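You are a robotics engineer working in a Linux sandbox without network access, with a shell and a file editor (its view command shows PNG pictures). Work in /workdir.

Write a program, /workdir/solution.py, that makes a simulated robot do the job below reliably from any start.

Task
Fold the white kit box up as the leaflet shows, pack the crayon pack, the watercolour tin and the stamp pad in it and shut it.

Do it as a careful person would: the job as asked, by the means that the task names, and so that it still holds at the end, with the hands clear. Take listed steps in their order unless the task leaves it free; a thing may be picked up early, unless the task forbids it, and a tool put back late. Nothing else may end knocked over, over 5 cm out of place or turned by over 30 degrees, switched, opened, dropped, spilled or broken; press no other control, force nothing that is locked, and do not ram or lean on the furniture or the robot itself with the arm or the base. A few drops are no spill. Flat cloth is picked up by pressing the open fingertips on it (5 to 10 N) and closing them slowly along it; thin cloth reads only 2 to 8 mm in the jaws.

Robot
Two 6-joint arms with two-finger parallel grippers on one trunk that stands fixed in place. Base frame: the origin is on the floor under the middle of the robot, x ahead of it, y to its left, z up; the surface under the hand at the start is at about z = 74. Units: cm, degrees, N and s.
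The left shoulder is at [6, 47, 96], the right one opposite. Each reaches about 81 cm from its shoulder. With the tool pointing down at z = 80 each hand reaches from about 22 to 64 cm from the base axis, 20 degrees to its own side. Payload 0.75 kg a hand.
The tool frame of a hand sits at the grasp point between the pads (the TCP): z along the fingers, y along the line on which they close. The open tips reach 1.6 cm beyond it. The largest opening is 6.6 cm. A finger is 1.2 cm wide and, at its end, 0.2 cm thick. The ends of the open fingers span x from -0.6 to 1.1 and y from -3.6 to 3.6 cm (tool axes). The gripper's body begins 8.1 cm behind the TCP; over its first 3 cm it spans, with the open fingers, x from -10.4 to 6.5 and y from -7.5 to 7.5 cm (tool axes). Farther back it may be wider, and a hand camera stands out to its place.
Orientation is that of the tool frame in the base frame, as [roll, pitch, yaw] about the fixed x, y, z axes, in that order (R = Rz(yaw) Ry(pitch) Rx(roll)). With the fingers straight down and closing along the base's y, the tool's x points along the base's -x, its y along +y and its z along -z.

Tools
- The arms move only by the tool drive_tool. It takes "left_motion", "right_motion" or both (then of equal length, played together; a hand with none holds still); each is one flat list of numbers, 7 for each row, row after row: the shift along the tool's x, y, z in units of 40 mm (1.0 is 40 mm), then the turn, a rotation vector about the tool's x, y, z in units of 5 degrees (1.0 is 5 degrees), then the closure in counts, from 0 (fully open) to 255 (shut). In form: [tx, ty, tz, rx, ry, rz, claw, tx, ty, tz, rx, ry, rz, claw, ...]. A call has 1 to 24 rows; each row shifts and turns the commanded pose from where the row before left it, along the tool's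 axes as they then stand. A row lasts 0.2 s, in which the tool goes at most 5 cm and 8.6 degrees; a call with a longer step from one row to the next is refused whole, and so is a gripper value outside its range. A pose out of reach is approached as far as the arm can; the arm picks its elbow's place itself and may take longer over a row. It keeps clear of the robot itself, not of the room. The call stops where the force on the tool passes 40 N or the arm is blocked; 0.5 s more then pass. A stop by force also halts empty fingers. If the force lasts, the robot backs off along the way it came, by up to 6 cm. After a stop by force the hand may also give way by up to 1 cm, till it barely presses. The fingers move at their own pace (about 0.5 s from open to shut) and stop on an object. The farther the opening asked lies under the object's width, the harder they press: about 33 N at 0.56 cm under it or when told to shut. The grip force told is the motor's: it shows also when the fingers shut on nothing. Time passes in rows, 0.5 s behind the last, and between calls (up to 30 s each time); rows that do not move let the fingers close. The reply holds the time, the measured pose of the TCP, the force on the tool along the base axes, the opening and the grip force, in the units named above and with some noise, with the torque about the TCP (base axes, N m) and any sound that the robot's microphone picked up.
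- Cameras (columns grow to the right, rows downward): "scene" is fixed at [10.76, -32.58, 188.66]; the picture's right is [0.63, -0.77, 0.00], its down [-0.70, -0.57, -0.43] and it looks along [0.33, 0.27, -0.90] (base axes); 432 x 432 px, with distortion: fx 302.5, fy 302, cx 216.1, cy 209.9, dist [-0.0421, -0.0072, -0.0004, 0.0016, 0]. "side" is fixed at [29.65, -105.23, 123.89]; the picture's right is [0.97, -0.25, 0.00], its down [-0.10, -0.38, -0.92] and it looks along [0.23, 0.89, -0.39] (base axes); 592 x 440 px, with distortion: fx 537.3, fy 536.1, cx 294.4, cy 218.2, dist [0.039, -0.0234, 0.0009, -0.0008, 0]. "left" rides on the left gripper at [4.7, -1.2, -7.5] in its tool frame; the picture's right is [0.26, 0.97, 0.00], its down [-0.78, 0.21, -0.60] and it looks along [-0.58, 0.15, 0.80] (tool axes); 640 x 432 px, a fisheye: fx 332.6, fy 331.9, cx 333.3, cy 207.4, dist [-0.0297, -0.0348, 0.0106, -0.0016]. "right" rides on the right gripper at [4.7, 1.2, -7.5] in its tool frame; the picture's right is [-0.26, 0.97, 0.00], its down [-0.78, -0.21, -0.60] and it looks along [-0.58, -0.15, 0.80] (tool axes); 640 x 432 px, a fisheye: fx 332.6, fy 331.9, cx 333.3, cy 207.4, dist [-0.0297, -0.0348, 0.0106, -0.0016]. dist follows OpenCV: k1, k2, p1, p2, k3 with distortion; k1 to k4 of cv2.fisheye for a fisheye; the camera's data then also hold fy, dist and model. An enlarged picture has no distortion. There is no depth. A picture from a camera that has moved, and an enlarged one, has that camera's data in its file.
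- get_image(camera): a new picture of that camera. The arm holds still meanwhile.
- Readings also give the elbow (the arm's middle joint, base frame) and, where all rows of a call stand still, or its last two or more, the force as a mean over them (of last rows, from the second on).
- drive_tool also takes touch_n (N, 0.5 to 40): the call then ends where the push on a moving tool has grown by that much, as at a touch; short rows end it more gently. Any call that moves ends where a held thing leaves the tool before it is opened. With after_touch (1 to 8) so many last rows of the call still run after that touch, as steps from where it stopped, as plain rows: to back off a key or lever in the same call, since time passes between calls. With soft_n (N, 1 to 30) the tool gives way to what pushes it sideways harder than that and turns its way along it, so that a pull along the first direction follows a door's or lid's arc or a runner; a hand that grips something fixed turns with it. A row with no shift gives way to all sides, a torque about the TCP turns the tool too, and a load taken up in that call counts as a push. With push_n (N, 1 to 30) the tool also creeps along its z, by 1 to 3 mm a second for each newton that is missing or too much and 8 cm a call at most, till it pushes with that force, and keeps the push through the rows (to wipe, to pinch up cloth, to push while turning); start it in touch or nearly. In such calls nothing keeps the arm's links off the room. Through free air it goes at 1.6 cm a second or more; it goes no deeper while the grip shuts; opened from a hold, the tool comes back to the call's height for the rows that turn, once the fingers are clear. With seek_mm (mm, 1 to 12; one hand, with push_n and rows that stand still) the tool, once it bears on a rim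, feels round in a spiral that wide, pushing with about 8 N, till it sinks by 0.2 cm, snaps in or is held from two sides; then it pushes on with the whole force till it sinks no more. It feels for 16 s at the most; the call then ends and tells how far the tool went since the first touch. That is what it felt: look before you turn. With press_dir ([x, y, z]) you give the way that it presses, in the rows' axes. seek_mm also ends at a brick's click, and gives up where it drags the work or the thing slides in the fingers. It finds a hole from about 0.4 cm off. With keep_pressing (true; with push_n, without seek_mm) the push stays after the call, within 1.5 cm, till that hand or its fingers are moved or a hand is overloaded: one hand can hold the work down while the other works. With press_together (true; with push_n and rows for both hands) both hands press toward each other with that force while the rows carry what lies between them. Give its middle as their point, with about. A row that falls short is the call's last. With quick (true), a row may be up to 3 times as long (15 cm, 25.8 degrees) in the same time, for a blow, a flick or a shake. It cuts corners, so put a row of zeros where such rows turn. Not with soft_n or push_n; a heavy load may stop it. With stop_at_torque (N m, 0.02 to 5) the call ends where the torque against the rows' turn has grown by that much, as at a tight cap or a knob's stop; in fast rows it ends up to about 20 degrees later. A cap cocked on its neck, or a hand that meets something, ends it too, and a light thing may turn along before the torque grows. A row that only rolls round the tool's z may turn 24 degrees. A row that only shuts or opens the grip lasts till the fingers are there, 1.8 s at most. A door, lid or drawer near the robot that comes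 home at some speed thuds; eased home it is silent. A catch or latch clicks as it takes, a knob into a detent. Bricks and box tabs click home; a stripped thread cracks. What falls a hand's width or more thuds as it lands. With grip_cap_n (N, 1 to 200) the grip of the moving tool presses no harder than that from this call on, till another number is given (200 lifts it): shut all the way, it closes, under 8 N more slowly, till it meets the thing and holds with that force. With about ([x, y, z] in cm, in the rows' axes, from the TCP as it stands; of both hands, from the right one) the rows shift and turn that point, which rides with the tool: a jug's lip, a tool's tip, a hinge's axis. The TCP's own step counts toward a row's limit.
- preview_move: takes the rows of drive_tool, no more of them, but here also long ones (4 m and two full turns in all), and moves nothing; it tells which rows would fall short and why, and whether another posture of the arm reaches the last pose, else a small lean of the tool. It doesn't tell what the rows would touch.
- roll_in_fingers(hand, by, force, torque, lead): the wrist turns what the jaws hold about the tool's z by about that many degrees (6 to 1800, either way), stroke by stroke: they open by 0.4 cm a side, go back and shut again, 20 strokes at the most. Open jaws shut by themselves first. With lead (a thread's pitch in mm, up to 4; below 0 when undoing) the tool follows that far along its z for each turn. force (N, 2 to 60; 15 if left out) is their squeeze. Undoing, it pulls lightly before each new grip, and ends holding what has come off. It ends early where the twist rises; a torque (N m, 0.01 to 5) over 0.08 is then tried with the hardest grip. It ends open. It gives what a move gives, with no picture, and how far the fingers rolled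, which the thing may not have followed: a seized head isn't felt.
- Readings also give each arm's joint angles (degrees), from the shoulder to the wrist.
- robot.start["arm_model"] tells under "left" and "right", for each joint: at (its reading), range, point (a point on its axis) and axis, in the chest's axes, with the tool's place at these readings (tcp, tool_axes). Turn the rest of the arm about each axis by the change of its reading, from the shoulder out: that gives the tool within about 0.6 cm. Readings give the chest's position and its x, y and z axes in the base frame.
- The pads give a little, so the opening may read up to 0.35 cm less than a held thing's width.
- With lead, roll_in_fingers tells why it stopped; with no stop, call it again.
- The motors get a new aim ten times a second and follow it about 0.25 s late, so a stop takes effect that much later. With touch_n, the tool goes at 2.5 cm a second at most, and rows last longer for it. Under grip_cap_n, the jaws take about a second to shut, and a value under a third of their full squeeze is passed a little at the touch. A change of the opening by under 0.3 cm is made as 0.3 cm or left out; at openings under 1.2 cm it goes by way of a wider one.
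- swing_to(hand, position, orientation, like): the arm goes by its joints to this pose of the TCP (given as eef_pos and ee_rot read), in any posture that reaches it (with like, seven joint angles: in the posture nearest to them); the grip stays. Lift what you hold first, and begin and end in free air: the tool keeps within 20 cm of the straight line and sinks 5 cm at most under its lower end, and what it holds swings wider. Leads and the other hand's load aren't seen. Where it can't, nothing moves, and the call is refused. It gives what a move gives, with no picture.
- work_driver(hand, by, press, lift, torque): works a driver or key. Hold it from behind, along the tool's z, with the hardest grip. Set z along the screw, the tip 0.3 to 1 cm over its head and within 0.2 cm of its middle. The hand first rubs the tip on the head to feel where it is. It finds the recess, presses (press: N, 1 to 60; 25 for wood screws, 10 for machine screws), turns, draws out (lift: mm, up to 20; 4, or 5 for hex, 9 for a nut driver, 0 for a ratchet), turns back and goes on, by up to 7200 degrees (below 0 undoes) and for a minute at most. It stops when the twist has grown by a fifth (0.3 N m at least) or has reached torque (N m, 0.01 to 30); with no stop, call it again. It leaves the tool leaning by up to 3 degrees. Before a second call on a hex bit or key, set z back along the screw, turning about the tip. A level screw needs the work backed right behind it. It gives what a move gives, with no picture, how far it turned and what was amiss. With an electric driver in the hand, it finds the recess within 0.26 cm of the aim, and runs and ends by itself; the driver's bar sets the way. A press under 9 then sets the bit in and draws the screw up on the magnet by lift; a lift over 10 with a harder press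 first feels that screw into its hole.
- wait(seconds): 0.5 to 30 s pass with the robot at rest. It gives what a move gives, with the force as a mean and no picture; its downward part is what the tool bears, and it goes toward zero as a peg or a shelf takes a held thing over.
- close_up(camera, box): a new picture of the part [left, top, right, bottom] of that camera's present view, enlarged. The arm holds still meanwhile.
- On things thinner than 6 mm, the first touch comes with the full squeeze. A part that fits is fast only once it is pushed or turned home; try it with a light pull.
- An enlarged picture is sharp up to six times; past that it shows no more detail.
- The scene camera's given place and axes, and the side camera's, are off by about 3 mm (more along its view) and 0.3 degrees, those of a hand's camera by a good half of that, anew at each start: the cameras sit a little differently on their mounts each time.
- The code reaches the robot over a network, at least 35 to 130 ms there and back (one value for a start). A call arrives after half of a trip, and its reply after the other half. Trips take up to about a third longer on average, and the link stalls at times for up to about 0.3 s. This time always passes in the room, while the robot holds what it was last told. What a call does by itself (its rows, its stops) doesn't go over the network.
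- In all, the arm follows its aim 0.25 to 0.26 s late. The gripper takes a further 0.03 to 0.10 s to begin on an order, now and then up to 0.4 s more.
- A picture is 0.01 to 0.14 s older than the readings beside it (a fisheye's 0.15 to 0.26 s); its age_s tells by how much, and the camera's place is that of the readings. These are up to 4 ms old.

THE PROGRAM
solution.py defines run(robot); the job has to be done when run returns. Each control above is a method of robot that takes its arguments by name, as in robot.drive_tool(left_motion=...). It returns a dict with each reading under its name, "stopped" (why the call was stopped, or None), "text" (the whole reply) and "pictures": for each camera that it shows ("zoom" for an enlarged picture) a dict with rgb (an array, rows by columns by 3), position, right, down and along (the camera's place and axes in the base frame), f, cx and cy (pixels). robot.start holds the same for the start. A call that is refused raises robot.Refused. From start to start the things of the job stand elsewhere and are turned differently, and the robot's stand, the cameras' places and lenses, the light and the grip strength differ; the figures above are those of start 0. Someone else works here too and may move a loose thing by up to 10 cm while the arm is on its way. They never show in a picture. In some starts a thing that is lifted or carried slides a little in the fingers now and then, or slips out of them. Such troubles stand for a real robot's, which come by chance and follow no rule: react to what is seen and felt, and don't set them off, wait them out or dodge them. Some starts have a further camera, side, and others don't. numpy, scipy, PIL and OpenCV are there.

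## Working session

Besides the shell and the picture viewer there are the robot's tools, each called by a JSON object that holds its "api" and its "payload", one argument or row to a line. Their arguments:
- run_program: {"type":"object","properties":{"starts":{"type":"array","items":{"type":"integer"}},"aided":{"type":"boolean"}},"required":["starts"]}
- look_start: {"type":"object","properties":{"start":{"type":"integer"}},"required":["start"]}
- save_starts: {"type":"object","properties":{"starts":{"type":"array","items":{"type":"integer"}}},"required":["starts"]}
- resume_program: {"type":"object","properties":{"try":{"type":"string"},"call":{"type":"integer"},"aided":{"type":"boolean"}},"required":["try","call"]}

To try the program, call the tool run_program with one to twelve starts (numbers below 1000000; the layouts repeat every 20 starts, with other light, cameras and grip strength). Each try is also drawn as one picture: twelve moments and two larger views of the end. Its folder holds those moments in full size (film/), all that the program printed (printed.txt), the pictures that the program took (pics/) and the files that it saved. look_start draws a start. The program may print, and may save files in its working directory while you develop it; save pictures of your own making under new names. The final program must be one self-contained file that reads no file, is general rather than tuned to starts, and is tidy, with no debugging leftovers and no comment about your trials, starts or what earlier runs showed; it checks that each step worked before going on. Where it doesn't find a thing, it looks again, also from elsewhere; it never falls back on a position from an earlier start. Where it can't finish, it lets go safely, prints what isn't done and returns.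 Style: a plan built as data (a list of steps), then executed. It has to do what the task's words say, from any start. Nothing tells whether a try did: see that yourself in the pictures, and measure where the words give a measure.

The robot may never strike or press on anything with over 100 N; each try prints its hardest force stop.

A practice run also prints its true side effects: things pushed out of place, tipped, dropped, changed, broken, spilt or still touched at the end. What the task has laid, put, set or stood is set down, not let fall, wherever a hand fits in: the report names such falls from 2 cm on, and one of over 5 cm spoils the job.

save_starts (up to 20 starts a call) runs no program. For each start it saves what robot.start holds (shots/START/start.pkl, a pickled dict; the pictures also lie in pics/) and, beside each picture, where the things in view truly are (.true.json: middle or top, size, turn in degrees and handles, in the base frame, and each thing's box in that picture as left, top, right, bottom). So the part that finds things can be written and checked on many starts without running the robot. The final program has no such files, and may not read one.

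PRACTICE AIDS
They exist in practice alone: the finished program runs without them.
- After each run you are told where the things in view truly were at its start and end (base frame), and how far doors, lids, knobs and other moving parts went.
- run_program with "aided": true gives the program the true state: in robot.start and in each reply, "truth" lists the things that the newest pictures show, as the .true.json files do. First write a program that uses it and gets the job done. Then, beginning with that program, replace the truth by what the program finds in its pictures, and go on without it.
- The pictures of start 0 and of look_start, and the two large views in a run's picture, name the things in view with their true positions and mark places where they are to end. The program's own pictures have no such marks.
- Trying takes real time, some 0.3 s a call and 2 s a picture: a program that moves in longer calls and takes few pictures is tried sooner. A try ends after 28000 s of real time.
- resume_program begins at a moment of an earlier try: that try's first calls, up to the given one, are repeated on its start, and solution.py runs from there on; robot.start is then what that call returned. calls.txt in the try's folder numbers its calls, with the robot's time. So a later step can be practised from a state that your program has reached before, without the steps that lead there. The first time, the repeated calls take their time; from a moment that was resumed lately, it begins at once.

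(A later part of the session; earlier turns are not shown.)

```bash
cd /workdir; cat src/d_arms.py
```

```text
# ---------------------------------------------------------------- the arms

STIFFNESS = np.array([0.75, 4.0, 4.2, 2.0, 3.0, 2.0])  # N m for each degree that a joint trails
PARKED = {LEFT: tool_at([31, 28, 96], aim(-62, 58), OPEN), RIGHT: tool_at([28, -36, 99], aim(55, 60), OPEN)}


def other_hand(hand):
    return LEFT if hand == RIGHT else RIGHT


def play_limits(q):
    """How far each joint's aim must lead, moving backward and forward, to overcome its friction."""
    shoulder = np.interp(q[1], [-10, 20, 60], [1.65, 2.35, 2.7])
    return np.array([-0.18, -shoulder, -0.85, -0.2, -0.3, -0.2]), np.array([0.22, 0.0, 0.0, 0.2, 0.2, 0.2])


def track_ease(track):
    """How well a track of joint angles keeps off the limits and the singular postures; 1 is ample."""
    if track is None:
        return -9.0
    return min(np.minimum(track - JOINT_MIN, JOINT_MAX - track).min() / 10, (np.abs(track[:, 4]).min() - 4) / 18,
               (track[:, 2].min() - ELBOW_BEND - 8) / 15)


def best_posture(hand, way):
    """The ease of a way and the joint angles at its start from which it is easiest."""
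    options = [(min(track_ease(follow(hand, way, q)), 1.0) - 0.3 * (q[4] < 0), q) for q in postures(hand, way[0])]
    return max(options, key=lambda option: option[0], default=(-9.0, None))


def way_ease(hand, way, boxes=(), zones=KEEP_OUT):
    """How comfortable a way is, given the box's state at each of its poses; 1 is ample, 0 too tight."""
    ease = best_posture(hand, way)[0]
    if ease > -1:
        ease = min(ease, *(room_gap(hand_points(hand, pose), zones) / 1.5 for pose in way),
                   *(hand_points(hand, pose, BODY_ONLY)[:, 2].min() - TABLE for pose in way),
                   *(hand_gap(hand, pose, box.points(), BODY_ONLY) for pose, box in zip(way, boxes)))
    return ease


class Arm:
    """What is asked of one arm, and what has been sent to get it there."""

    def __init__(self, hand):
        self.hand = hand
        self.q = np.zeros(6)       # the joint readings that are wanted
        self.opening = OPEN
        self.error = np.zeros(6)   # true joint angles less their readings, as its camera tells
        self.force = np.zeros(3)   # the force that the tool is to press with
        self.strain = np.zeros(6)  # the wanted angles plus the deflection that gives this force
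        self.play = np.zeros(6)
        self.sent = None

    @property
    def pose(self):
        return Pose(*forward(self.hand, self.q + self.error)[:2], self.opening)

    def row(self, q, opening):
        """The row of drive_tool that brings the readings to q in spite of friction and load."""
        strain = q + jacobian(self.hand, q).T @ self.force / STIFFNESS if self.force.any() else q
        self.play = np.clip(self.play + 5 * (strain - self.strain), *play_limits(q))
        self.q, self.opening, self.strain = q, opening, strain
        place, axes = forward(self.hand, strain + self.play)[:2]
        shift, turn = self.sent.R.T @ (place - self.sent.p), to_rotvec(self.sent.R.T @ axes)
        share = min(1.0, 4.9 / (np.linalg.norm(shift) + 1e-9), np.radians(8.5) / (np.linalg.norm(turn) + 1e-9))
        self.sent = self.sent.toward(Pose(place, axes, opening), share)
        return [*(shift * share / 4), *(np.degrees(turn) * share / 5), 255 * (1 - np.clip(opening / OPEN, 0, 1))]


class Arms:
    """Moves the hands through true poses and keeps the robot's latest readings."""

    def __init__(self, robot):
        self.robot, self.readings = robot, robot.start
        self.arm = {hand: Arm(hand) for hand in HANDS}
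        self.clicks = 0
        for hand in HANDS:
            self.arm[hand].opening = self.width(hand)
            self.accept_readings(hand)

    def call(self, tool, **arguments):
        try:
            self.readings = getattr(self.robot, tool)(**arguments)
        except self.robot.Refused as refusal:
            raise Setback(f"{tool} was refused: {refusal}") from refusal
        self.clicks += str(self.readings.get("heard")).count("click")
        return self.readings

    def pose(self, hand):
        return self.arm[hand].pose

    def width(self, hand):
        return self.readings[f"{hand}_width"]

    def read_pose(self, hand):
        axes = Rotation.from_euler("xyz", self.readings[f"{hand}_ee_rot"], degrees=True).as_matrix()
        return Pose(np.array(self.readings[f"{hand}_eef_pos"]), axes, self.width(hand))

    def read_joints(self, hand):
        q = np.delete(self.readings[f"{hand}_joint angles"], 2)
        exact = follow(hand, [self.read_pose(hand)], q) if abs(q[4]) > 8 else None
        return q if exact is None else exact[0]

    def reached(self, hand):
        """The true pose that the readings stand for."""
        return Pose(*forward(hand, self.read_joints(hand) + self.arm[hand].error)[:2], self.width(hand))

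    def accept_readings(self, hand):
        """Go on from where the arm is, as the robot does after a stop."""
        arm = self.arm[hand]
        arm.q = arm.strain = self.read_joints(hand)
        arm.sent, arm.play, arm.force = self.read_pose(hand), np.zeros(6), np.zeros(3)

    def play(self, tracks, **options):
        """Send tracks of (joint readings, opening) to one arm or, in step, to both."""
        while any(tracks.values()):
            rows = {f"{hand}_motion": [float(x) for q, opening in track[:24] for x in self.arm[hand].row(q, opening)]
                    for hand, track in tracks.items()}
            reply = self.call("drive_tool", **rows, **options)
            stopped, done = reply["stopped"] or "", 24
            if "held thing left" in stopped:
                # A springy panel gives this report too, so the steps judge by the jaws' width.
                row = re.search(r"row (\d+)", stopped)
                count = len(next(iter(tracks.values())))
                done = min(int(row.group(1)) - 1 if row else 23, count - 1)
                for hand, arm in self.arm.items():
                    arm.sent = self.read_pose(hand)
                    tracks.setdefault(hand, [(arm.q, arm.opening)] * count)
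            elif stopped:
                for hand in HANDS:
                    self.accept_readings(hand)
                raise Setback(stopped.split("(the readings")[0])
            elif "out of reach" in reply["text"]:
                for hand in tracks:
                    self.accept_readings(hand)
                raise Setback("a pose is out of reach")
            tracks = {hand: track[done:] for hand, track in tracks.items()}

    def move(self, ways, pace=2.8, **options):
        """Take one hand, or both in step, through lists of poses, `pace` cm in each row."""
        tracks = {hand: [] for hand in ways}
        last = {hand: self.pose(hand) for hand in ways}
        joints = {hand: self.arm[hand].q + self.arm[hand].error for hand in ways}
        for goals in zip(*ways.values()):
            goals = dict(zip(ways, goals))
            length = max(max(np.linalg.norm(goal.p - last[hand].p) / pace,
                             angle_between(last[hand].R, goal.R) / min(6.0, 3 * pace)) for hand, goal in goals.items())
            count = max(1, int(np.ceil(length - 1e-3)))
            for count in (count, 2 * count, 4 * count):
                legs = {hand: [last[hand].toward(goal, (i + 1) / count) for i in range(count)]
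                        for hand, goal in goals.items()}
                angles = {hand: follow(hand, leg, joints[hand]) for hand, leg in legs.items()}
                for hand, q in angles.items():
                    if q is None or (q < JOINT_MIN).any() or (q > JOINT_MAX).any():
                        raise Setback(f"a way is beyond the {hand} arm's joints")
                if max(np.abs(np.diff([joints[hand], *q], axis=0)).max() for hand, q in angles.items()) < 18:
                    break
            for hand, leg in legs.items():
                tracks[hand] += [(q - self.arm[hand].error, pose.opening) for q, pose in zip(angles[hand], leg)]
                last[hand], joints[hand] = leg[-1], angles[hand][-1]
        self.play(tracks, **options)

    def go(self, hand, *way, **options):
        self.move({hand: way}, **options)

    def settle(self, goals):
        """Bring free hands to their poses, and make good what the readings show to be missing."""
        self.move({hand: [goal] for hand, goal in goals.items()}, pace=2.0)
        missing = {hand: goal.tip - self.reached(hand).tip for hand, goal in goals.items()}
        if max(np.linalg.norm(miss) for miss in missing.values()) > 0.25:
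            self.move({hand: [goals[hand].shifted(np.clip(miss, -1, 1))] for hand, miss in missing.items()})

    def jaws(self, hands, opening, **options):
        self.play({hand: [(self.arm[hand].q, opening)] * 2 for hand in hands}, **options)

    def wait(self, seconds):
        self.call("wait", seconds=seconds)

    def bear(self, forces):
        """Press down with these forces from the height at which the tools now stand."""
        ways = {}
        for hand, force in forces.items():
            self.arm[hand].force = -Z * force
            ways[hand] = [self.pose(hand).shifted(Z * (self.reached(hand).tip - self.pose(hand).tip)[2])]
        self.move(ways)

    def press(self, goals, force):
        """Land with the fingertips at the goals and keep pressing down there."""
        self.move({hand: [goal.shifted(Z * 1.5)] for hand, goal in goals.items()})
        self.move({hand: [goal] for hand, goal in goals.items()}, pace=0.8)
        for _ in range(4):
            before = [self.reached(hand).tip[2] for hand in goals]
            self.bear(dict.fromkeys(goals, force))
            if max(height - self.reached(hand).tip[2] for hand, height in zip(goals, before)) < 0.15:
                break

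    def lift(self, hands, height):
        """Stop pressing and rise straight up."""
        for hand in hands:
            self.arm[hand].force = np.zeros(3)
        self.move({hand: [self.reached(hand).opened(self.arm[hand].opening).shifted(Z * up) for up in (0.2, height)]
                   for hand in hands}, pace=2.0)

    def swing(self, hand, q):
        """Go to the joint readings q by swing_to, which also fixes the commanded pose outright."""
        arm = self.arm[hand]
        place, axes = forward(hand, q)[:2]
        reply = self.call("swing_to", hand=hand, position=place.tolist(), like=np.insert(q, 2, 0).tolist(),
                          orientation=Rotation.from_matrix(axes).as_euler("xyz", degrees=True).tolist())
        self.accept_readings(hand)
        if reply["stopped"]:
            raise Setback(reply["stopped"])
        arm.sent, arm.play = Pose(place, axes, arm.opening), np.clip(q - arm.q, *play_limits(q))

    def free_gap(self, hand, pose, cloud):
        """Room round a travelling hand: to the table, the keep-out zones, the box and the other arm."""
        points = hand_points(hand, pose)
        return min(room_gap(points), points[:, 2].min() - TABLE, hand_gap(hand, pose, cloud),
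                   arms_gap({hand: pose, other_hand(hand): self.pose(other_hand(hand))}) - 1.5)

    def travel(self, hand, goal, box, q=None):
        """Go through free air to a pose, by the joints, over the box if need be."""
        arm, cloud = self.arm[hand], box.points()
        start = arm.q + arm.error
        q = best_posture(hand, [goal])[1] if q is None else q
        if q is None:
            raise Setback("a pose is out of reach")
        if start[4] * q[4] < 0:
            high = PARKED[hand].shifted(Z * 8)
            before, after = postures(hand, high)[::1 if start[4] > 0 else -1]
            before, after = (np.clip(joints, JOINT_MIN + 40, JOINT_MAX - 40) for joints in (before, after))
            self.travel(hand, Pose(*forward(hand, before)[:2], goal.opening), box, before)
            self.swing(hand, after)
            start = arm.q + arm.error
        here = arm.pose
        needed = min(2.5, *(self.free_gap(hand, pose.opened(goal.opening), cloud) - 0.3 for pose in (here, goal)))
        best = (-99, None)
        for rise, back in ((0, 0), (5, 0), (5, 4), (10, 0), (10, 4), (16, 0), (16, 4), (24, 0)):
            top = max(here.p[2], goal.p[2]) + rise
            vias = [follow(hand, [pose.backed(back).shifted(Z * min(top - pose.p[2], rise + 8))], joints)
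                    for pose, joints in ((here, start), (goal, q))] if rise else []
            stops = [start, *(via[0] for via in vias if track_ease(via) > 0), q]
            track = np.vstack([np.linspace(a, b, 2 + int(max(
                np.abs(b - a).sum() / 11, np.abs(b - a).max() / 5.5,
                np.linalg.norm(forward(hand, a)[0] - forward(hand, b)[0]) / 2.6)))[1:] for a, b in zip(stops, stops[1:])])
            gap = min(self.free_gap(hand, Pose(*forward(hand, joints)[:2], goal.opening), cloud) for joints in track[::2])
            best = max(best, (gap, track), key=lambda option: option[0])
            if gap >= needed:
                break
        if best[0] < min(needed, 0.0) - 0.5:
            raise Setback(f"no free way for the {hand} hand")
        self.play({hand: [(joints - arm.error, goal.opening) for joints in best[1]]})

    def park(self, hand, box):
        if np.linalg.norm(self.pose(hand).p - PARKED[hand].p) > 3 or angle_between(self.pose(hand).R, PARKED[hand].R) > 20:
            self.travel(hand, PARKED[hand], box)
            self.swing(hand, self.arm[hand].q)
```

```bash
cd /workdir; sed -n 1,300p src/e_steps.py
```

```text
# ---------------------------------------------------------------- handling the box

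# A pinch on a panel: where the fingertips lie on it and which way the tool points along it, both
# in the flat blank's axes, and whether the tool's y is the panel's inward (1) or outward normal.
# A panel that lies too low for the hand is met at a slant: its `lead` is what the jaws fold it by.
Grip = namedtuple("Grip", "hand panel spot heading face lead", defaults=[0])
UNDERSIDE = np.array([0.85, 0.0, 1.6])


def pinch(box, grip, opening=0.0):
    axes = box.frame(grip.panel)[0]
    return tool_at(box.point(grip.panel, *grip.spot),
                   tool_axes(axes @ rot(Z, grip.heading)[:, 0], axes[:, 2] * grip.face), opening)


def ear_grip(hand, ear, heading, face):
    return Grip(hand, ear, (12.3 * side_of(ear), 11.6) if "front" in ear else (12.7 * side_of(ear), -12.3), heading, face)


def held(box, grips):
    return box.folded({grip.panel: box.angles[grip.panel] + grip.lead for grip in grips})


def way_in(box, grip, opening=4.0, depth=6.0):
    """The pose before a pinch, and the pose in which the open jaws straddle the panel."""
    pose = tool_at(pinch(box, grip).tip, pinch(held(box, [grip]), grip).R, opening)
    lowest = pose.tip[2] - abs(pose.R[2, 1]) * (opening / 2 + 0.2) - abs(pose.R[2, 0]) * 0.5
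    pose = pose.shifted(Z * max(0.0, TABLE + 0.7 - lowest))
    return [pose.shifted(-depth * pinch(box, grip).R[:, 2]), pose]


def grip_ease(grip, box, states):
    return way_ease(grip.hand, way_in(box, grip) + [pinch(state, grip) for state in states], [box, box, *states])


def distance_to(box, place):
    """How far the box's corners are from where they would be at a place."""
    return np.hypot(*(box.middle[:2] - place[:2])) + abs(wrap(box.heading - place[2])) / 4


class Job:
    """The arms, the eyes and the latest state of the box, with the moves that all steps share."""

    def __init__(self, robot):
        self.arms = Arms(robot)
        self.eyes = Eyes(self.arms)
        self.box = None
        self.lying = {}
        self.grips = {}

    def see(self, expected=None, hands=()):
        self.box = self.eyes.find_box(expected or self.box, hands)
        return self.box

    def find(self, goods, hands=()):
        self.lying[goods] = self.eyes.find_goods(goods, hands)
        return self.lying[goods]

    def easiest(self, hand, ways, yielding=False):
        """Of ways that are functions of the box, the first that is comfortable, else the least tight."""
        boxes = () if yielding else itertools.repeat(self.box)
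        way = max(ways, key=lambda way: way_ease(hand, way(self.box), boxes))
        if best_posture(hand, way(self.box))[0] < -0.3:
            raise Setback(f"the box is out of the {hand} hand's reach")
        return way

    def approach(self, ways):
        """Bring hands to the starts of their ways, which are functions of the box, and look there."""
        for _ in range(3):
            before = {hand: way(self.box) for hand, way in ways.items()}
            for hand, way in before.items():
                self.arms.travel(hand, way[0], self.box, best_posture(hand, way)[1])
            self.see(hands=list(ways))
            starts = {hand: way(self.box)[0] for hand, way in ways.items()}
            if all(np.linalg.norm(starts[hand].p - before[hand][0].p) < 2.5 for hand in ways):
                return self.arms.move({hand: [start] for hand, start in starts.items()})
        raise Setback("the box keeps moving")

    def take(self, grips, states=lambda box: [], opening=4.5, depth=6.0):
        """Pinch panels, in postures that suit the states through which they are to be carried."""
        def way(grip):
            return lambda box: way_in(box, grip, opening, depth) + [pinch(state, grip) for state in states(held(box, grips))]

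        self.approach({grip.hand: way(grip) for grip in grips})
        self.arms.settle({grip.hand: way_in(self.box, grip, opening)[1] for grip in grips})
        self.box = held(self.box, grips)
        self.arms.move({grip.hand: [pinch(self.box, grip, opening / 2 if grip.lead else 0.0)] for grip in grips})
        self.arms.jaws([grip.hand for grip in grips], 0.0)
        self.check_hold(grips)
        return self.see()

    def check_hold(self, grips):
        for grip in grips:
            self.grips[grip.hand] = grip
        for grip in grips:
            if not 0.08 < self.arms.width(grip.hand) < 1.0:
                del self.grips[grip.hand]
                raise Setback(f"the {grip.hand} hand does not hold the {grip.panel}")

    def carry(self, grips, states, pace=2.5):
        """Lead the pinched panels through states of the box."""
        ways = {}
        for grip in grips:
            tool, axes = self.arms.reached(grip.hand), self.box.frame(grip.panel)[0]
            spot = self.box.local(tool.p, grip.panel)
            ways[grip.hand] = [Pose(state.point(grip.panel, *spot), state.frame(grip.panel)[0] @ axes.T @ tool.R, 0.0)
                               for state in states]
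        try:
            self.arms.move(ways, pace)
        finally:
            tool = self.arms.reached(grips[0].hand)
            self.box = states[np.argmin([np.linalg.norm(pose.p - tool.p) + angle_between(pose.R, tool.R) / 10
                                         for pose in ways[grips[0].hand]])]
        self.box = states[-1]
        self.check_hold(grips)

    def release(self, hands, opening=3.2, depth=6.0):
        self.grips = {hand: grip for hand, grip in self.grips.items() if hand not in hands}
        self.arms.jaws(hands, opening)
        self.arms.move({hand: [self.arms.pose(hand).backed(depth)] for hand in hands})

    def hold_down(self, hand, spot, axes, force):
        """Keep a spot of the blank on the table with the shut fingertips; `axes` turn with the box."""
        def finger(box):
            return tool_at(box.placed(*box.place)(*spot), rot(Z, box.heading) @ axes)

        self.approach({hand: lambda box: [finger(box).shifted(Z * 8), finger(box)]})
        self.arms.press({hand: finger(self.box)}, force)

    def park(self, hands=HANDS):
        for hand in hands:
            self.arms.park(hand, self.box)


# ---------------------------------------------------------------- the steps

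def drag(job, place):
    """Slide the flat blank under two fingertips, stroke by stroke; the right one goes on pressing."""
    arms, goal = job.arms, job.box.placed(*place)
    spots = {LEFT: [(2, 14), (2, 10), (-3, 10)], RIGHT: [(0, -28), (-4, -26), (-4, -21)]}
    forces, contacts = {LEFT: 15, RIGHT: 7}, {}

    def finger(box, spot, axes):
        return tool_at(box(*spot, CARD), axes)

    def land(hand):
        options = [(spot, aim(40 * MIRROR[hand], dip)) for spot in spots[hand] for dip in (78, 68, 58)]
        states = [job.box, *job.box.until(goal, 2)]
        contacts[hand] = max(options, key=lambda option: min(1.0, way_ease(hand, [finger(box, *option) for box in states])))
        job.approach({hand: lambda box: [finger(box, *contacts[hand]).shifted(Z * up) for up in (7, 0)]})
        arms.press({hand: finger(job.box, *contacts[hand])}, forces[hand])

    for hand in HANDS:
        land(hand)
    for _ in range(14):
        touched = {hand: job.box.local(arms.reached(hand).tip) for hand in HANDS}
        shifts = {hand: (goal(*spot) - job.box(*spot)) * [1, 1, 0] for hand, spot in touched.items()}
        longest = max(np.linalg.norm(shift) for shift in shifts.values())
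        if longest < 0.5:
            return arms.lift([LEFT], 7)
        slipped = [hand for hand in HANDS if np.linalg.norm(touched[hand][:2] - contacts[hand][0]) > 4]
        if slipped:
            arms.lift(slipped[:1], 5)
            land(slipped[0])
            continue
        share = min(1.0, 7 / longest)
        arms.move({hand: [arms.pose(hand).shifted(shift * share)] for hand, shift in shifts.items()}, pace=1.2)
        job.see(job.box.toward(goal, share))
    raise Setback("the blank does not follow the fingers")


def make_handle(job, overhang_at, bend_at):
    """Pinch the inner wall where it overhangs the table, and crease it so that it stands up."""
    arms, handle = job.arms, Grip(LEFT, "inner", (-7.7, 15.8), -90, -1)
    drag(job, overhang_at)
    box = job.see()
    axes, lower_tip = aim(-100, 55, -120), TIP + Y * OPEN / 2
    outside = tool_at(box(-7.2, 19.1, -CARD / 2) + Y * 1.5, axes, OPEN, lower_tip)
    arms.travel(LEFT, outside.shifted([1, 1, 6]), box)
    arms.settle({LEFT: outside.shifted(Z * 1.5)})
    arms.go(LEFT, *(outside.shifted(by) for by in ([0, 0, -1.5], [0, -3, -1.5], [0, -4.2, 1])), pace=0.7)
    start = arms.pose(LEFT).p + axes @ lower_tip
    arms.go(LEFT, *(tool_at(start + Z * 4 * f ** 0.7 - box.direction(0, f), rot(box.direction(1, 0), -20 * f) @ axes,
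                            OPEN * (1 - f), TIP + Y * OPEN * (1 - f) / 2) for f in np.linspace(0, 1, 7)[1:]))
    arms.jaws([LEFT], 0.0)
    job.check_hold([handle])
    arms.lift([RIGHT], 7)
    job.park([RIGHT])
    box = job.see(box.turned(box.direction(1, 0), 6, box(0, -13)).folded(front=7, top=10, inner=11))
    flat = FLAT.placed(*bend_at, 0.3)
    job.carry([handle], box.until(flat.folded(top=10, inner=60), 2) + [flat.folded(top=14, inner=98)], pace=2.0)
    arms.wait(3)
    job.carry([handle], [FLAT.placed(*bend_at).folded(top=5, inner=60)], pace=2.0)
    job.release([LEFT])


def tilted(box, side, degrees, pivot=14.0):
    """The box with one side raised, turned about a line on its other side."""
    return box.turned(box.direction(0, 1), -side * degrees, box(-pivot * side, 0))


def raise_side(job, wall, heading, tilt, tilt_at, fold_at, leave_at):
    """The left hand tilts the blank by its handle; the right hand takes a side wall and overbends it."""
    side = side_of(wall)
    handle, grip = Grip(LEFT, "inner", (6 * side, 16.0), -90, -1), Grip(RIGHT, wall, (11 * side, -1), heading, -1)

    def raising(box):
        return [tilted(box.toward(box.placed(*tilt_at), f), side, tilt * f) for f in (0.25, 0.5, 0.75, 1)]

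    def lowering(box):
        start, end = box.placed(*tilt_at), box.placed(*fold_at, 0.3)
        return [tilted(start.toward(end, f), side, tilt * (1 - f), 11.4 + 2 * side).folded({wall: 90 * f ** 0.8})
                for f in np.linspace(0, 1, 9)[1:]]

    if job.box.angles[wall] > 45:
        box = job.take([grip], lambda box: box.until(box.placed(*fold_at).folded({wall: 136}), 6))
        job.carry([grip], box.until(box.placed(*fold_at, 0.3).folded({wall: 90}), 4))
    else:
        job.carry([handle], raising(job.take([handle], raising, opening=3.2)))
        job.see()
        job.take([grip], lowering, opening=OPEN, depth=6.5)
        job.release([LEFT])
        job.park([LEFT])
        job.carry([grip], lowering(job.see()))
    box = job.see()
    upright = box.placed(*fold_at, 0.3).folded({wall: 90})
    over = upright.folded({wall: 136})
    job.carry([grip], box.until(over, 4))
    job.arms.wait(4)
    job.carry([grip], over.until(upright, 3) + upright.until(box.placed(*leave_at, 0.1).folded({wall: 84}), 2))
    job.release([RIGHT])
    job.park([RIGHT])


def fold_ears(job, grips, fold_at, leave_at):
    """Overbend two ears that lie crosswise, one in each hand."""
    def bent(box, place, share):
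        return box.placed(*place).folded({grip.panel: share * (124 if "front" in grip.panel else 156) for grip in grips})

    def folding(box):
        return box.until(bent(box, fold_at, 1.0), 12)

    box = job.take(grips, folding, opening=5.0)
    job.carry(grips, folding(box))
    job.arms.wait(3)
    eased = bent(box, fold_at, 0.59)
    job.carry(grips, job.box.until(eased, 6) + eased.until(bent(box, leave_at, 0.59), 6))
    job.release(HANDS, 2.7)
    job.park()


def tipped(box, degrees):
    """The tray turned up about the back crease, while the back wall and the lid stay flat."""
    inner = min(box.angles["inner"], 97 - box.angles["top"] - degrees)
    return box.folded(back=degrees, lid=0, inner=inner).turned(box.direction(1, 0), degrees, box(0, -8.15))


def sliding(box, place):
    return box.until(box.placed(*place, 0.2), 3) + [box.placed(*place)]


def handles(box):
    """The pinches by which the box can be moved as it now stands."""
    if box.angles["inner"] > 35 and box.angles["front"] < 20:
        yield from (Grip(LEFT, "inner", (u, 16.1), skew - 90, -1) for u in (0, -5, 5) for skew in (0, 22, -22))
    for wall, skew, hand, face in itertools.product(("near", "far"), (0, 25, -25), HANDS, (1, -1)):
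        if box.angles[wall] > 60:
            yield Grip(hand, wall, (12.6 * side_of(wall), 0), 90 + 90 * side_of(wall) + skew, face)


def bring(job, place, tolerance):
    """Slide the box to a place, in as many goes as the arms' reach makes necessary."""
    for _ in range(5):
        box = job.box
        if distance_to(box, place) < tolerance:
            return
        for share in (1.0, 0.6, 0.35):
            stop = box.toward(box.placed(*place), share).place
            ease, grip = max(((min(1.0, grip_ease(grip, box, sliding(box, stop))), grip) for grip in handles(box)),
                             key=lambda option: option[0])
            if ease > 0.5:
                break
        job.park([other_hand(grip.hand)])
        job.carry([grip], sliding(job.take([grip], lambda box: sliding(box, stop), opening=3.2), stop))
        job.release([grip.hand])
        job.park([grip.hand])
        job.see()
    raise Setback("the box cannot be brought to its place")


def crease_back(job, tip_at, leave_at):
    """Tip the tray while the back wall is held down, so that the lid comes to stand off the table."""
    handle = Grip(LEFT, "inner", (-5, 16.2), -68, -1)

    def tipping(box):
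        return [tipped(box, degrees) for degrees in np.linspace(0, 84, 9)[1:]]

    box = job.take([handle], lambda box: sliding(box, tip_at) + tipping(box.placed(*tip_at)), opening=3.2)
```

```bash
cd /workdir; sed -n 300,600p src/e_steps.py; cat src/f_plan.py
```

```text
    box = job.take([handle], lambda box: sliding(box, tip_at) + tipping(box.placed(*tip_at)), opening=3.2)
    job.carry([handle], sliding(box, tip_at))
    job.hold_down(RIGHT, (0, -13, CARD), aim(60, 55), 10)
    box = job.see()
    box = box.placed(*box.place)
    job.carry([handle], tipping(box))
    job.arms.wait(3)
    job.see()
    job.carry([handle], tipping(box)[-2:3:-1])
    job.arms.lift([RIGHT], 8)
    job.park([RIGHT])
    job.carry([handle], tipping(box)[3::-1] + sliding(box.folded(back=13, inner=72), leave_at))
    job.release([LEFT])


def raise_front(job, fold_at):
    """Crease the front wall by the handle, while the right hand holds the base down."""
    handle = Grip(LEFT, "inner", (4, 16.1), -90, -1)

    def raising(box):
        half, up = box.folded(front=45, inner=48), box.folded(front=88, inner=14)
        return box.until(half, 4) + half.until(up, 4)

    box = job.take([handle], lambda box: sliding(box, fold_at) + raising(box.placed(*fold_at)), opening=3.2)
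    job.carry([handle], sliding(box, fold_at))
    job.hold_down(RIGHT, (0, -1, CARD), aim(60, 66, 180), 16)
    job.carry([handle], raising(job.see()), pace=2.0)
    job.arms.wait(2)
    job.carry([handle], job.box.until(job.box.folded(front=30, inner=78), 4), pace=2.0)
    job.arms.wait(2)
    job.carry([handle], [job.box.folded(front=46, inner=46)], pace=2.0)
    job.release([LEFT], depth=5.0)


def roll_over(job):
    """Roll the inner wall over the front ears and squeeze it home until its tabs click."""
    arms = job.arms

    def pusher(box, front, top, inner):
        spot = box.folded(front=front, top=top, inner=inner).point("inner", 5.5, 17.3, -CARD / 2)
        return tool_at(spot, aim(box.heading - 97, 29), 0.0, UNDERSIDE)

    def rolling(box):
        now = pusher(box, *(box.angles[name] for name in ("front", "top", "inner")))
        return [now.shifted(box.direction(0, 2)), now, *(pusher(box, *angles) for angles in (
            (62, 4, 54), (76, 6, 66), (84, 7, 77), (86, 8, 88)))]

    def straddle(box, opening, v, z):
        axes = rot(box.direction(0, 1), -7) @ tool_axes(-Z, box.direction(0, -1))
        return tool_at(box(-5.2, v + opening / 2, z), axes, opening)

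    job.approach({LEFT: rolling})
    for pose in rolling(job.box)[2:]:
        arms.go(LEFT, pose, pace=1.0)
        job.see()
    for _ in range(2):
        arms.bear({LEFT: 12})
        arms.wait(3)
        job.see()
    arms.lift([RIGHT], 7)
    box = job.see()
    arms.travel(RIGHT, straddle(box, 6, 4.2, 9), box)
    box = job.see(hands=[RIGHT])
    arms.settle({RIGHT: straddle(box, 6, 4.2, 6.4)})
    for stage in ((5.5, 4.6, 4.4), (5.0, 5.0, 3.4), (4.2, 5.6, 2.7), (2.6, 6.6, 2.1)):
        arms.go(RIGHT, straddle(box, *stage), pace=0.6)
        arms.bear({LEFT: 14})
        arms.wait(1)
        job.see()
    clicks = arms.clicks
    for force in (18, 22, 25, 25, 28, 28, 28, 28):
        arms.jaws([RIGHT], 0.0)
        arms.bear({LEFT: force})
        arms.wait(1)
        job.see()
        if arms.clicks >= clicks + 2:
            break
        arms.jaws([RIGHT], 1.4)
        arms.wait(3)
        job.see()
    arms.bear({LEFT: 6})
    arms.jaws([RIGHT], 3.5)
    arms.lift([RIGHT], 8)
    arms.lift([LEFT], 6)
    job.box = job.box.folded(front=90, top=81, inner=98, near=89, far=89)
    job.park()


def raise_lid(job, hold_at, leave_at):
    """Swing the lid up by its flap while the back wall is held; it sinks back to where its edges can be taken."""
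    grip = Grip(RIGHT, "flap", (-2, -31.2), 85, 1, 35)

    def swinging(box):
        return [box.placed(*box.place).folded(back=1, lid=lid, flap=max(5, 40 - lid)) for lid in range(15, 86, 14)]

    box = job.take([grip], lambda box: sliding(box, hold_at) + swinging(box.placed(*hold_at)), depth=5.0)
    job.carry([grip], sliding(box, hold_at))
    job.hold_down(LEFT, (0, -11, CARD), aim(-90, 47), 14)
    job.carry([grip], swinging(job.see()))
    job.arms.wait(3)
    box = job.see()
    job.carry([grip], box.until(box.folded(lid=32), 4))
    job.arms.lift([LEFT], 9)
    job.park([LEFT])
    job.carry([grip], sliding(job.see().folded(back=10, lid=30, flap=15), leave_at))
    job.release([RIGHT], 2.5, 5.0)


def bending(box, panel, over, fold_at, leave_at):
    """States in which an edge of the lid is overbent against the table, and those that lead on from there."""
    flat = box.placed(*fold_at).folded({panel: 70}, back=2, lid=1)
    bent, eased = flat.folded({panel: over}), flat.folded({panel: 0.6 * over})
    return (box.until(flat, 5) + flat.until(bent, 4),
            bent.until(eased, 4) + eased.until(eased.placed(*leave_at).folded(back=10, lid=20), 5))


def fold_lid_edge(job, grip, **fold):
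    box = job.take([grip], lambda box: sum(bending(box, grip.panel, **fold), []), depth=5.0)
    over, back = bending(box, grip.panel, **fold)
    job.carry([grip], over)
    job.arms.wait(3)
    job.see()
    job.carry([grip], back, pace=2.0)
    job.release([RIGHT], 2.5, 5.0)


def flatten_wings(job):
    """Press both wings down flat on the lid, so that they come to stand square."""
    arms = job.arms
    job.hold_down(LEFT, (0, -11.3, CARD), aim(-90, 55), 12)
    for wing in (wing for wing in WINGS if job.box.angles[wing] < 88):
        def strokes(turn, dip, roll, side=side_of(wing)):
            return lambda box: [tool_at(box.placed(*box.place)(u * side, -22, z), aim(box.heading + 90 + turn * side, dip, roll)) for u, z in (
                (13, 10), (12.6, 6.3), (9.0, 6.0), (7.9, 4.0), (7.4, 2.7), (6.7, 1.9), (6.0, 0.9))]

        stroke = job.easiest(RIGHT, itertools.starmap(strokes, itertools.product((25, 10, -5), (58, 70), (0, 180))))
        job.approach({RIGHT: stroke})
        way = stroke(job.box)
        arms.go(RIGHT, *way[1:], pace=1.0)
        arms.bear({RIGHT: 5})
        arms.wait(5)
        arms.lift([RIGHT], 0.8)
        arms.go(RIGHT, *way[-2:0:-1], pace=0.4)
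        arms.go(RIGHT, way[0])
        job.see(job.box.folded({wing: 100}, back=3, lid=7))
    arms.lift([LEFT], 8)
    job.park()


def square_ears(job):
    """Overbend the back ears once more: one that stands out blocks the back wall."""
    job.hold_down(LEFT, (0, 7.6, 5.9), aim(-90, 45), 16)
    for ear in ("near back ear", "far back ear"):
        if job.box.angles[ear] < 87:
            def bending(box, ear=ear):
                return box.until(box.folded({ear: 158}), 6)

            grip = max((ear_grip(RIGHT, ear, 90 + side_of(ear) * (90 - skew), face)
                        for skew in (0, 12, 24, -12) for face in (1, -1)),
                       key=lambda grip: min(1.0, grip_ease(grip, job.box, bending(job.box))))
            job.carry([grip], bending(job.take([grip], bending, opening=3.5, depth=5.0)))
            job.arms.wait(3)
            job.carry([grip], job.box.until(job.box.folded({ear: 92}), 5))
            job.release([RIGHT], 2.5, 5.0)
    job.arms.lift([LEFT], 8)
    job.park()


def pack(job, goods, spot):
    """Take one of the goods across its width and set it down on a spot of the tray."""
    arms, width = job.arms, goods.size[1]

    def taking(lying, dip):
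        pose = tool_at(lying.middle - Z * (goods.size[2] / 2 - 0.45), aim(lying.heading, dip), OPEN)
        return [pose.shifted(Z * 8), pose]

    def placing(box, dip):
        pose = tool_at(box(*spot) + Z * 0.45, aim(box.heading - 90, dip))
        return [pose.shifted(Z * (8.5 - spot[2])), pose]

    def check_hold():
        if abs(arms.width(LEFT) - width) > 0.8:
            raise Setback(f"the hand does not hold the {goods.name}")

    lying = job.find(goods)
    dip = max((74, 66, 82, 58), key=lambda dip: way_ease(LEFT, taking(lying, dip) + placing(job.box, dip), zones=[STAND]))
    arms.travel(LEFT, taking(lying, dip)[0], job.box)
    above, around = taking(job.find(goods, [LEFT]), dip)
    arms.settle({LEFT: around.shifted(Z * 2.5)})
    arms.go(LEFT, arms.pose(LEFT).shifted(Z * -2.5), pace=1.0)
    arms.jaws([LEFT], 0.0, grip_cap_n=11)
    check_hold()
    arms.go(LEFT, above.opened(0.0), placing(job.box, dip)[0])
    check_hold()
    above, down = placing(job.see(hands=[LEFT]), dip)
    arms.settle({LEFT: above})
    arms.go(LEFT, down.shifted(Z * 1.5), pace=1.5)
    arms.settle({LEFT: down})
    arms.jaws([LEFT], width + 0.7, grip_cap_n=200)
    arms.lift([LEFT], 9)
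    job.find(goods, [LEFT])


def fork(box, upper, lower, roll):
    """The pose with a fingertip at each of two points of the box's middle plane, and the hand above their line."""
    pointing = np.cross(box.direction(1, 0), upper - lower)
    return tool_at((upper + lower) / 2, tool_axes(-np.sign(pointing[2]) * pointing, (upper - lower) * roll),
                   np.linalg.norm(upper - lower))


def raise_back(job):
    """Push the lid and the back wall up from beneath; they sink back to where the open jaws can span them."""
    def pushes(roll):
        def way(box):
            spots = [(box(0, -34, 4.5), 33), (box(0, -25.5, 3.0), 33)]
            spots += [(box.folded(back=back, lid=lid).point("lid", 0, -13.47 - out, -0.3), dip)
                      for back, lid, out, dip in ((20, 24, 9.8, 5), (50, 28, 9.9, 8), (78, 33, 10.1, 22),
                                                  (91, 36, 10.2, 32), (91, 50, 10.4, 38))]
            return [tool_at(spot, aim(box.heading + 90, dip, roll)) for spot, dip in spots]
        return way

    push = job.easiest(RIGHT, [pushes(90), pushes(-90)], yielding=True)
    job.approach({RIGHT: push})
    way = push(job.box)
    job.arms.go(RIGHT, *way[1:], pace=1.2)
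    job.arms.wait(3)
    job.arms.go(RIGHT, *way[-2:1:-1], way[2].backed(4), pace=1.5)
    job.see(job.box.folded(back=39, lid=22))


def shut_lid(job):
    """The right jaws span back wall and lid and tilt them up; the left jaws span lid and flap and tuck it in."""
    arms = job.arms

    def pushes(roll):
        def way(box):
            return [fork(box, box(0, v, z) + box.direction(*rot(X, -dip)[:, 2]) * OPEN, box(0, v, z), roll)
                    for v, z, dip in ((-24, 3.6, 24), (-12, 3.5, 23), (-8.5, 3.9, 24), (-8.5, 3.9, 42))]
        return way

    def tucks(roll):
        def way(box):
            def top(lid):
                return box.folded(lid=lid + 90 - box.angles["back"]).point("lid", 0, -27.4, -CARD / 2)

            def side(lid, flap):
                return box.folded(lid=lid + 90 - box.angles["back"], flap=flap).point("flap", 0, -31.2, -CARD / 2)

            now = box.angles["back"] + box.angles["lid"] - 90
            first = fork(box, top(now), side(now, 100), roll)
            return [first.backed(4).shifted(Z * 0.8), first.backed(2).shifted(Z * 0.5), first,
                    *(fork(box, top(lid), side(lid, flap), roll) for lid, flap in ((68, 104), (74, 104), (79, 99))),
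                    *(fork(box, top(lid), box(0, v, z), roll) for lid, v, z in ((80, 9.0, 6.0), (85, 9.1, 4.3), (91, 8.4, 2.8)))]
        return way

    roll = max((1, -1), key=lambda roll: way_ease(LEFT, tucks(roll)(job.box.folded(back=90, lid=55))))
    holder = fork(FLAT, Z + Y * -1, 0 * Z, roll).R
    job.hold_down(LEFT, (0, 7.7, 5.9), holder, 14)
    if job.box.angles["back"] < 30:
        raise_back(job)
    push = job.easiest(RIGHT, [pushes(1), pushes(-1)], yielding=True)
    job.approach({RIGHT: push})
    arms.go(RIGHT, *push(job.box)[1:], pace=1.2)
    box = job.see(job.box.folded(back=90, lid=55))
    arms.lift([LEFT], 1.0)
    arms.go(LEFT, arms.pose(LEFT).shifted(box.direction(0, 5)), tucks(roll)(box)[0])
    way = tucks(roll)(job.see(hands=[LEFT]))
    arms.settle({LEFT: way[1]})
    for pose in way[2:]:
        arms.go(LEFT, pose, pace=0.7)
        job.see()
    arms.go(RIGHT, arms.pose(RIGHT).shifted(job.box.direction(0, 0.5)))
    job.see()
    arms.bear({LEFT: 8})
    arms.wait(2)
    job.see()
    arms.go(RIGHT, arms.pose(RIGHT).backed(6))
    job.see()
    arms.bear({LEFT: 0})
    arms.go(LEFT, arms.pose(LEFT).backed(6))
    job.see()
    arms.wait(10)
    job.park()


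# ---------------------------------------------------------------- the plan

# A step begins with the box at its place (x, y, heading) and is over when `done` holds.
Step = namedtuple("Step", "name place action settings done")
TRIES = 3
PACKING_PLACE = (39.5, 1, -8)


def at_least(**limits):
    return lambda job: all(job.box.angles[name.replace("_", " ")] >= limit for name, limit in limits.items())


def packed(goods):
    return lambda job: goods in job.lying and (np.abs(job.box.local(job.lying[goods].middle)) < [5.5, 2.5, 3.6]).all()


PLAN = [
    Step("crease the inner wall as a handle", None, make_handle,
         dict(overhang_at=(36, -4, 25), bend_at=(39, -2, 10)), at_least(inner=35)),
    Step("raise the near side wall", (39, -2, 10), raise_side,
         dict(wall="near", heading=5, tilt=38, tilt_at=(41, -6, 10), fold_at=(39, -17, 0), leave_at=(40.5, -13, 10)),
         at_least(near=70)),
    Step("raise the far side wall", (40.5, -13, 10), raise_side,
         dict(wall="far", heading=163, tilt=68, tilt_at=(40.5, -13, 10), fold_at=(34.5, -20, 30), leave_at=(36, -4, 20)),
         at_least(far=70)),
    Step("fold in the first two ears", (36, -4, 20), fold_ears,
         dict(grips=[ear_grip(LEFT, "far front ear", 190, -1), ear_grip(RIGHT, "near back ear", 0, 1)],
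              fold_at=(35, 1, 26), leave_at=(35.5, 1.5, -16)),
         at_least(far_front_ear=58, near_back_ear=72)),
    Step("fold in the other two ears", (35.5, 1.5, -16), fold_ears,
         dict(grips=[ear_grip(LEFT, "near front ear", 5, -1), ear_grip(RIGHT, "far back ear", 175, 1)],
              fold_at=(36.5, -7.4, -21), leave_at=(39, -5, -24)),
         at_least(near_front_ear=58, far_back_ear=72)),
    Step("crease the back wall", (39, -5, -24), crease_back,
         dict(tip_at=(40.5, -2, -35), leave_at=(37.5, -3, -24)), at_least(back=7)),
    Step("raise the front wall", (37.5, -3, -24), raise_front, dict(fold_at=(38, -2, 12)), at_least(front=25)),
    Step("roll the inner wall over", (38, -2, 12), roll_over, {}, at_least(front=85, top=70, inner=80)),
    Step("raise the lid", (38, -2, 12), raise_lid, dict(hold_at=(40, 1, 5), leave_at=(40, -2, 15)), at_least(lid=12)),
    Step("fold the near wing", (40, -2, 15), fold_lid_edge,
         dict(grip=Grip(RIGHT, "near wing", (-11.4, -24), 45, 1, 10), over=115, fold_at=(40, -2, 15), leave_at=(41, -1, 10)),
         at_least(near_wing=52)),
    Step("fold the flap", (41, -1, 10), fold_lid_edge,
         dict(grip=Grip(RIGHT, "flap", (-2, -31.2), 90, 1), over=115, fold_at=(42, 0, 0), leave_at=(43, 0, -25)),
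         at_least(flap=50)),
    Step("fold the far wing", (43, 0, -25), fold_lid_edge,
         dict(grip=Grip(RIGHT, "far wing", (11.4, -20.8), 140, -1, 10), over=112, fold_at=(43, 0, -25), leave_at=PACKING_PLACE),
         at_least(far_wing=52)),
    Step("flatten the wings", PACKING_PLACE, flatten_wings, {}, at_least(near_wing=86, far_wing=86)),
    Step("square the back ears", PACKING_PLACE, square_ears, {}, at_least(near_back_ear=85, far_back_ear=85)),
    Step("pack the watercolour tin", PACKING_PLACE, pack, dict(goods=TIN, spot=(3.45, 0, 0.14)), packed(TIN)),
    Step("pack the crayons", None, pack, dict(goods=CRAYONS, spot=(-3.45, 0, 0.14)), packed(CRAYONS)),
    Step("pack the stamp pad", None, pack, dict(goods=PAD, spot=(0, 0, 1.85)), packed(PAD)),
    Step("shut the lid", None, shut_lid, {}, at_least(back=83, lid=85, flap=78)),
]


def let_go(job):
    """Set the box down if it is held, open the jaws and draw the hands clear, as far as each can be done."""
    arms = job.arms

    def set_down():
        if job.grips:
            job.carry(list(job.grips.values()), job.box.until(job.box.placed(*job.box.place, 0.2), 4))

    def draw_back(hand):
        arms.arm[hand].force = np.zeros(3)
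        pose = arms.reached(hand)
        if pose.p[2] < TABLE + 20:
            opening = min(OPEN, pose.opening + 2.5) if hand in job.grips else pose.opening
            arms.go(hand, pose.opened(opening).shifted(Z * 0.3), grip_cap_n=200)
            arms.go(hand, arms.pose(hand).backed(6).shifted(Z * 2))

    for move, *hand in ((set_down,), (draw_back, RIGHT), (draw_back, LEFT), (job.park, [RIGHT]), (job.park, [LEFT])):
        try:
            move(*hand)
        except Setback as setback:
            print(f"letting go: {setback}")
    job.grips = {}
    job.box = job.box.placed(*job.box.place)


def carry_out(job, step):
    for attempt in range(TRIES):
        if step.done(job):
            return True
        try:
            if step.place:
                bring(job, step.place, 2.5 if attempt else 4.5)
            step.action(job, **step.settings)
        except Setback as setback:
            print(f"{step.name}: {setback}")
            let_go(job)
        job.see()
    return step.done(job)


def start(job):
    for hand in HANDS:
        job.arms.swing(hand, best_posture(hand, [PARKED[hand]])[1])
    job.see()


def run(robot):
    job = Job(robot)
    start(job)
    for number, step in enumerate(PLAN):
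        if not carry_out(job, step):
            print("Not done:", "; ".join(rest.name for rest in PLAN[number:]))
            return
    print("The box is folded, packed and shut.")
```

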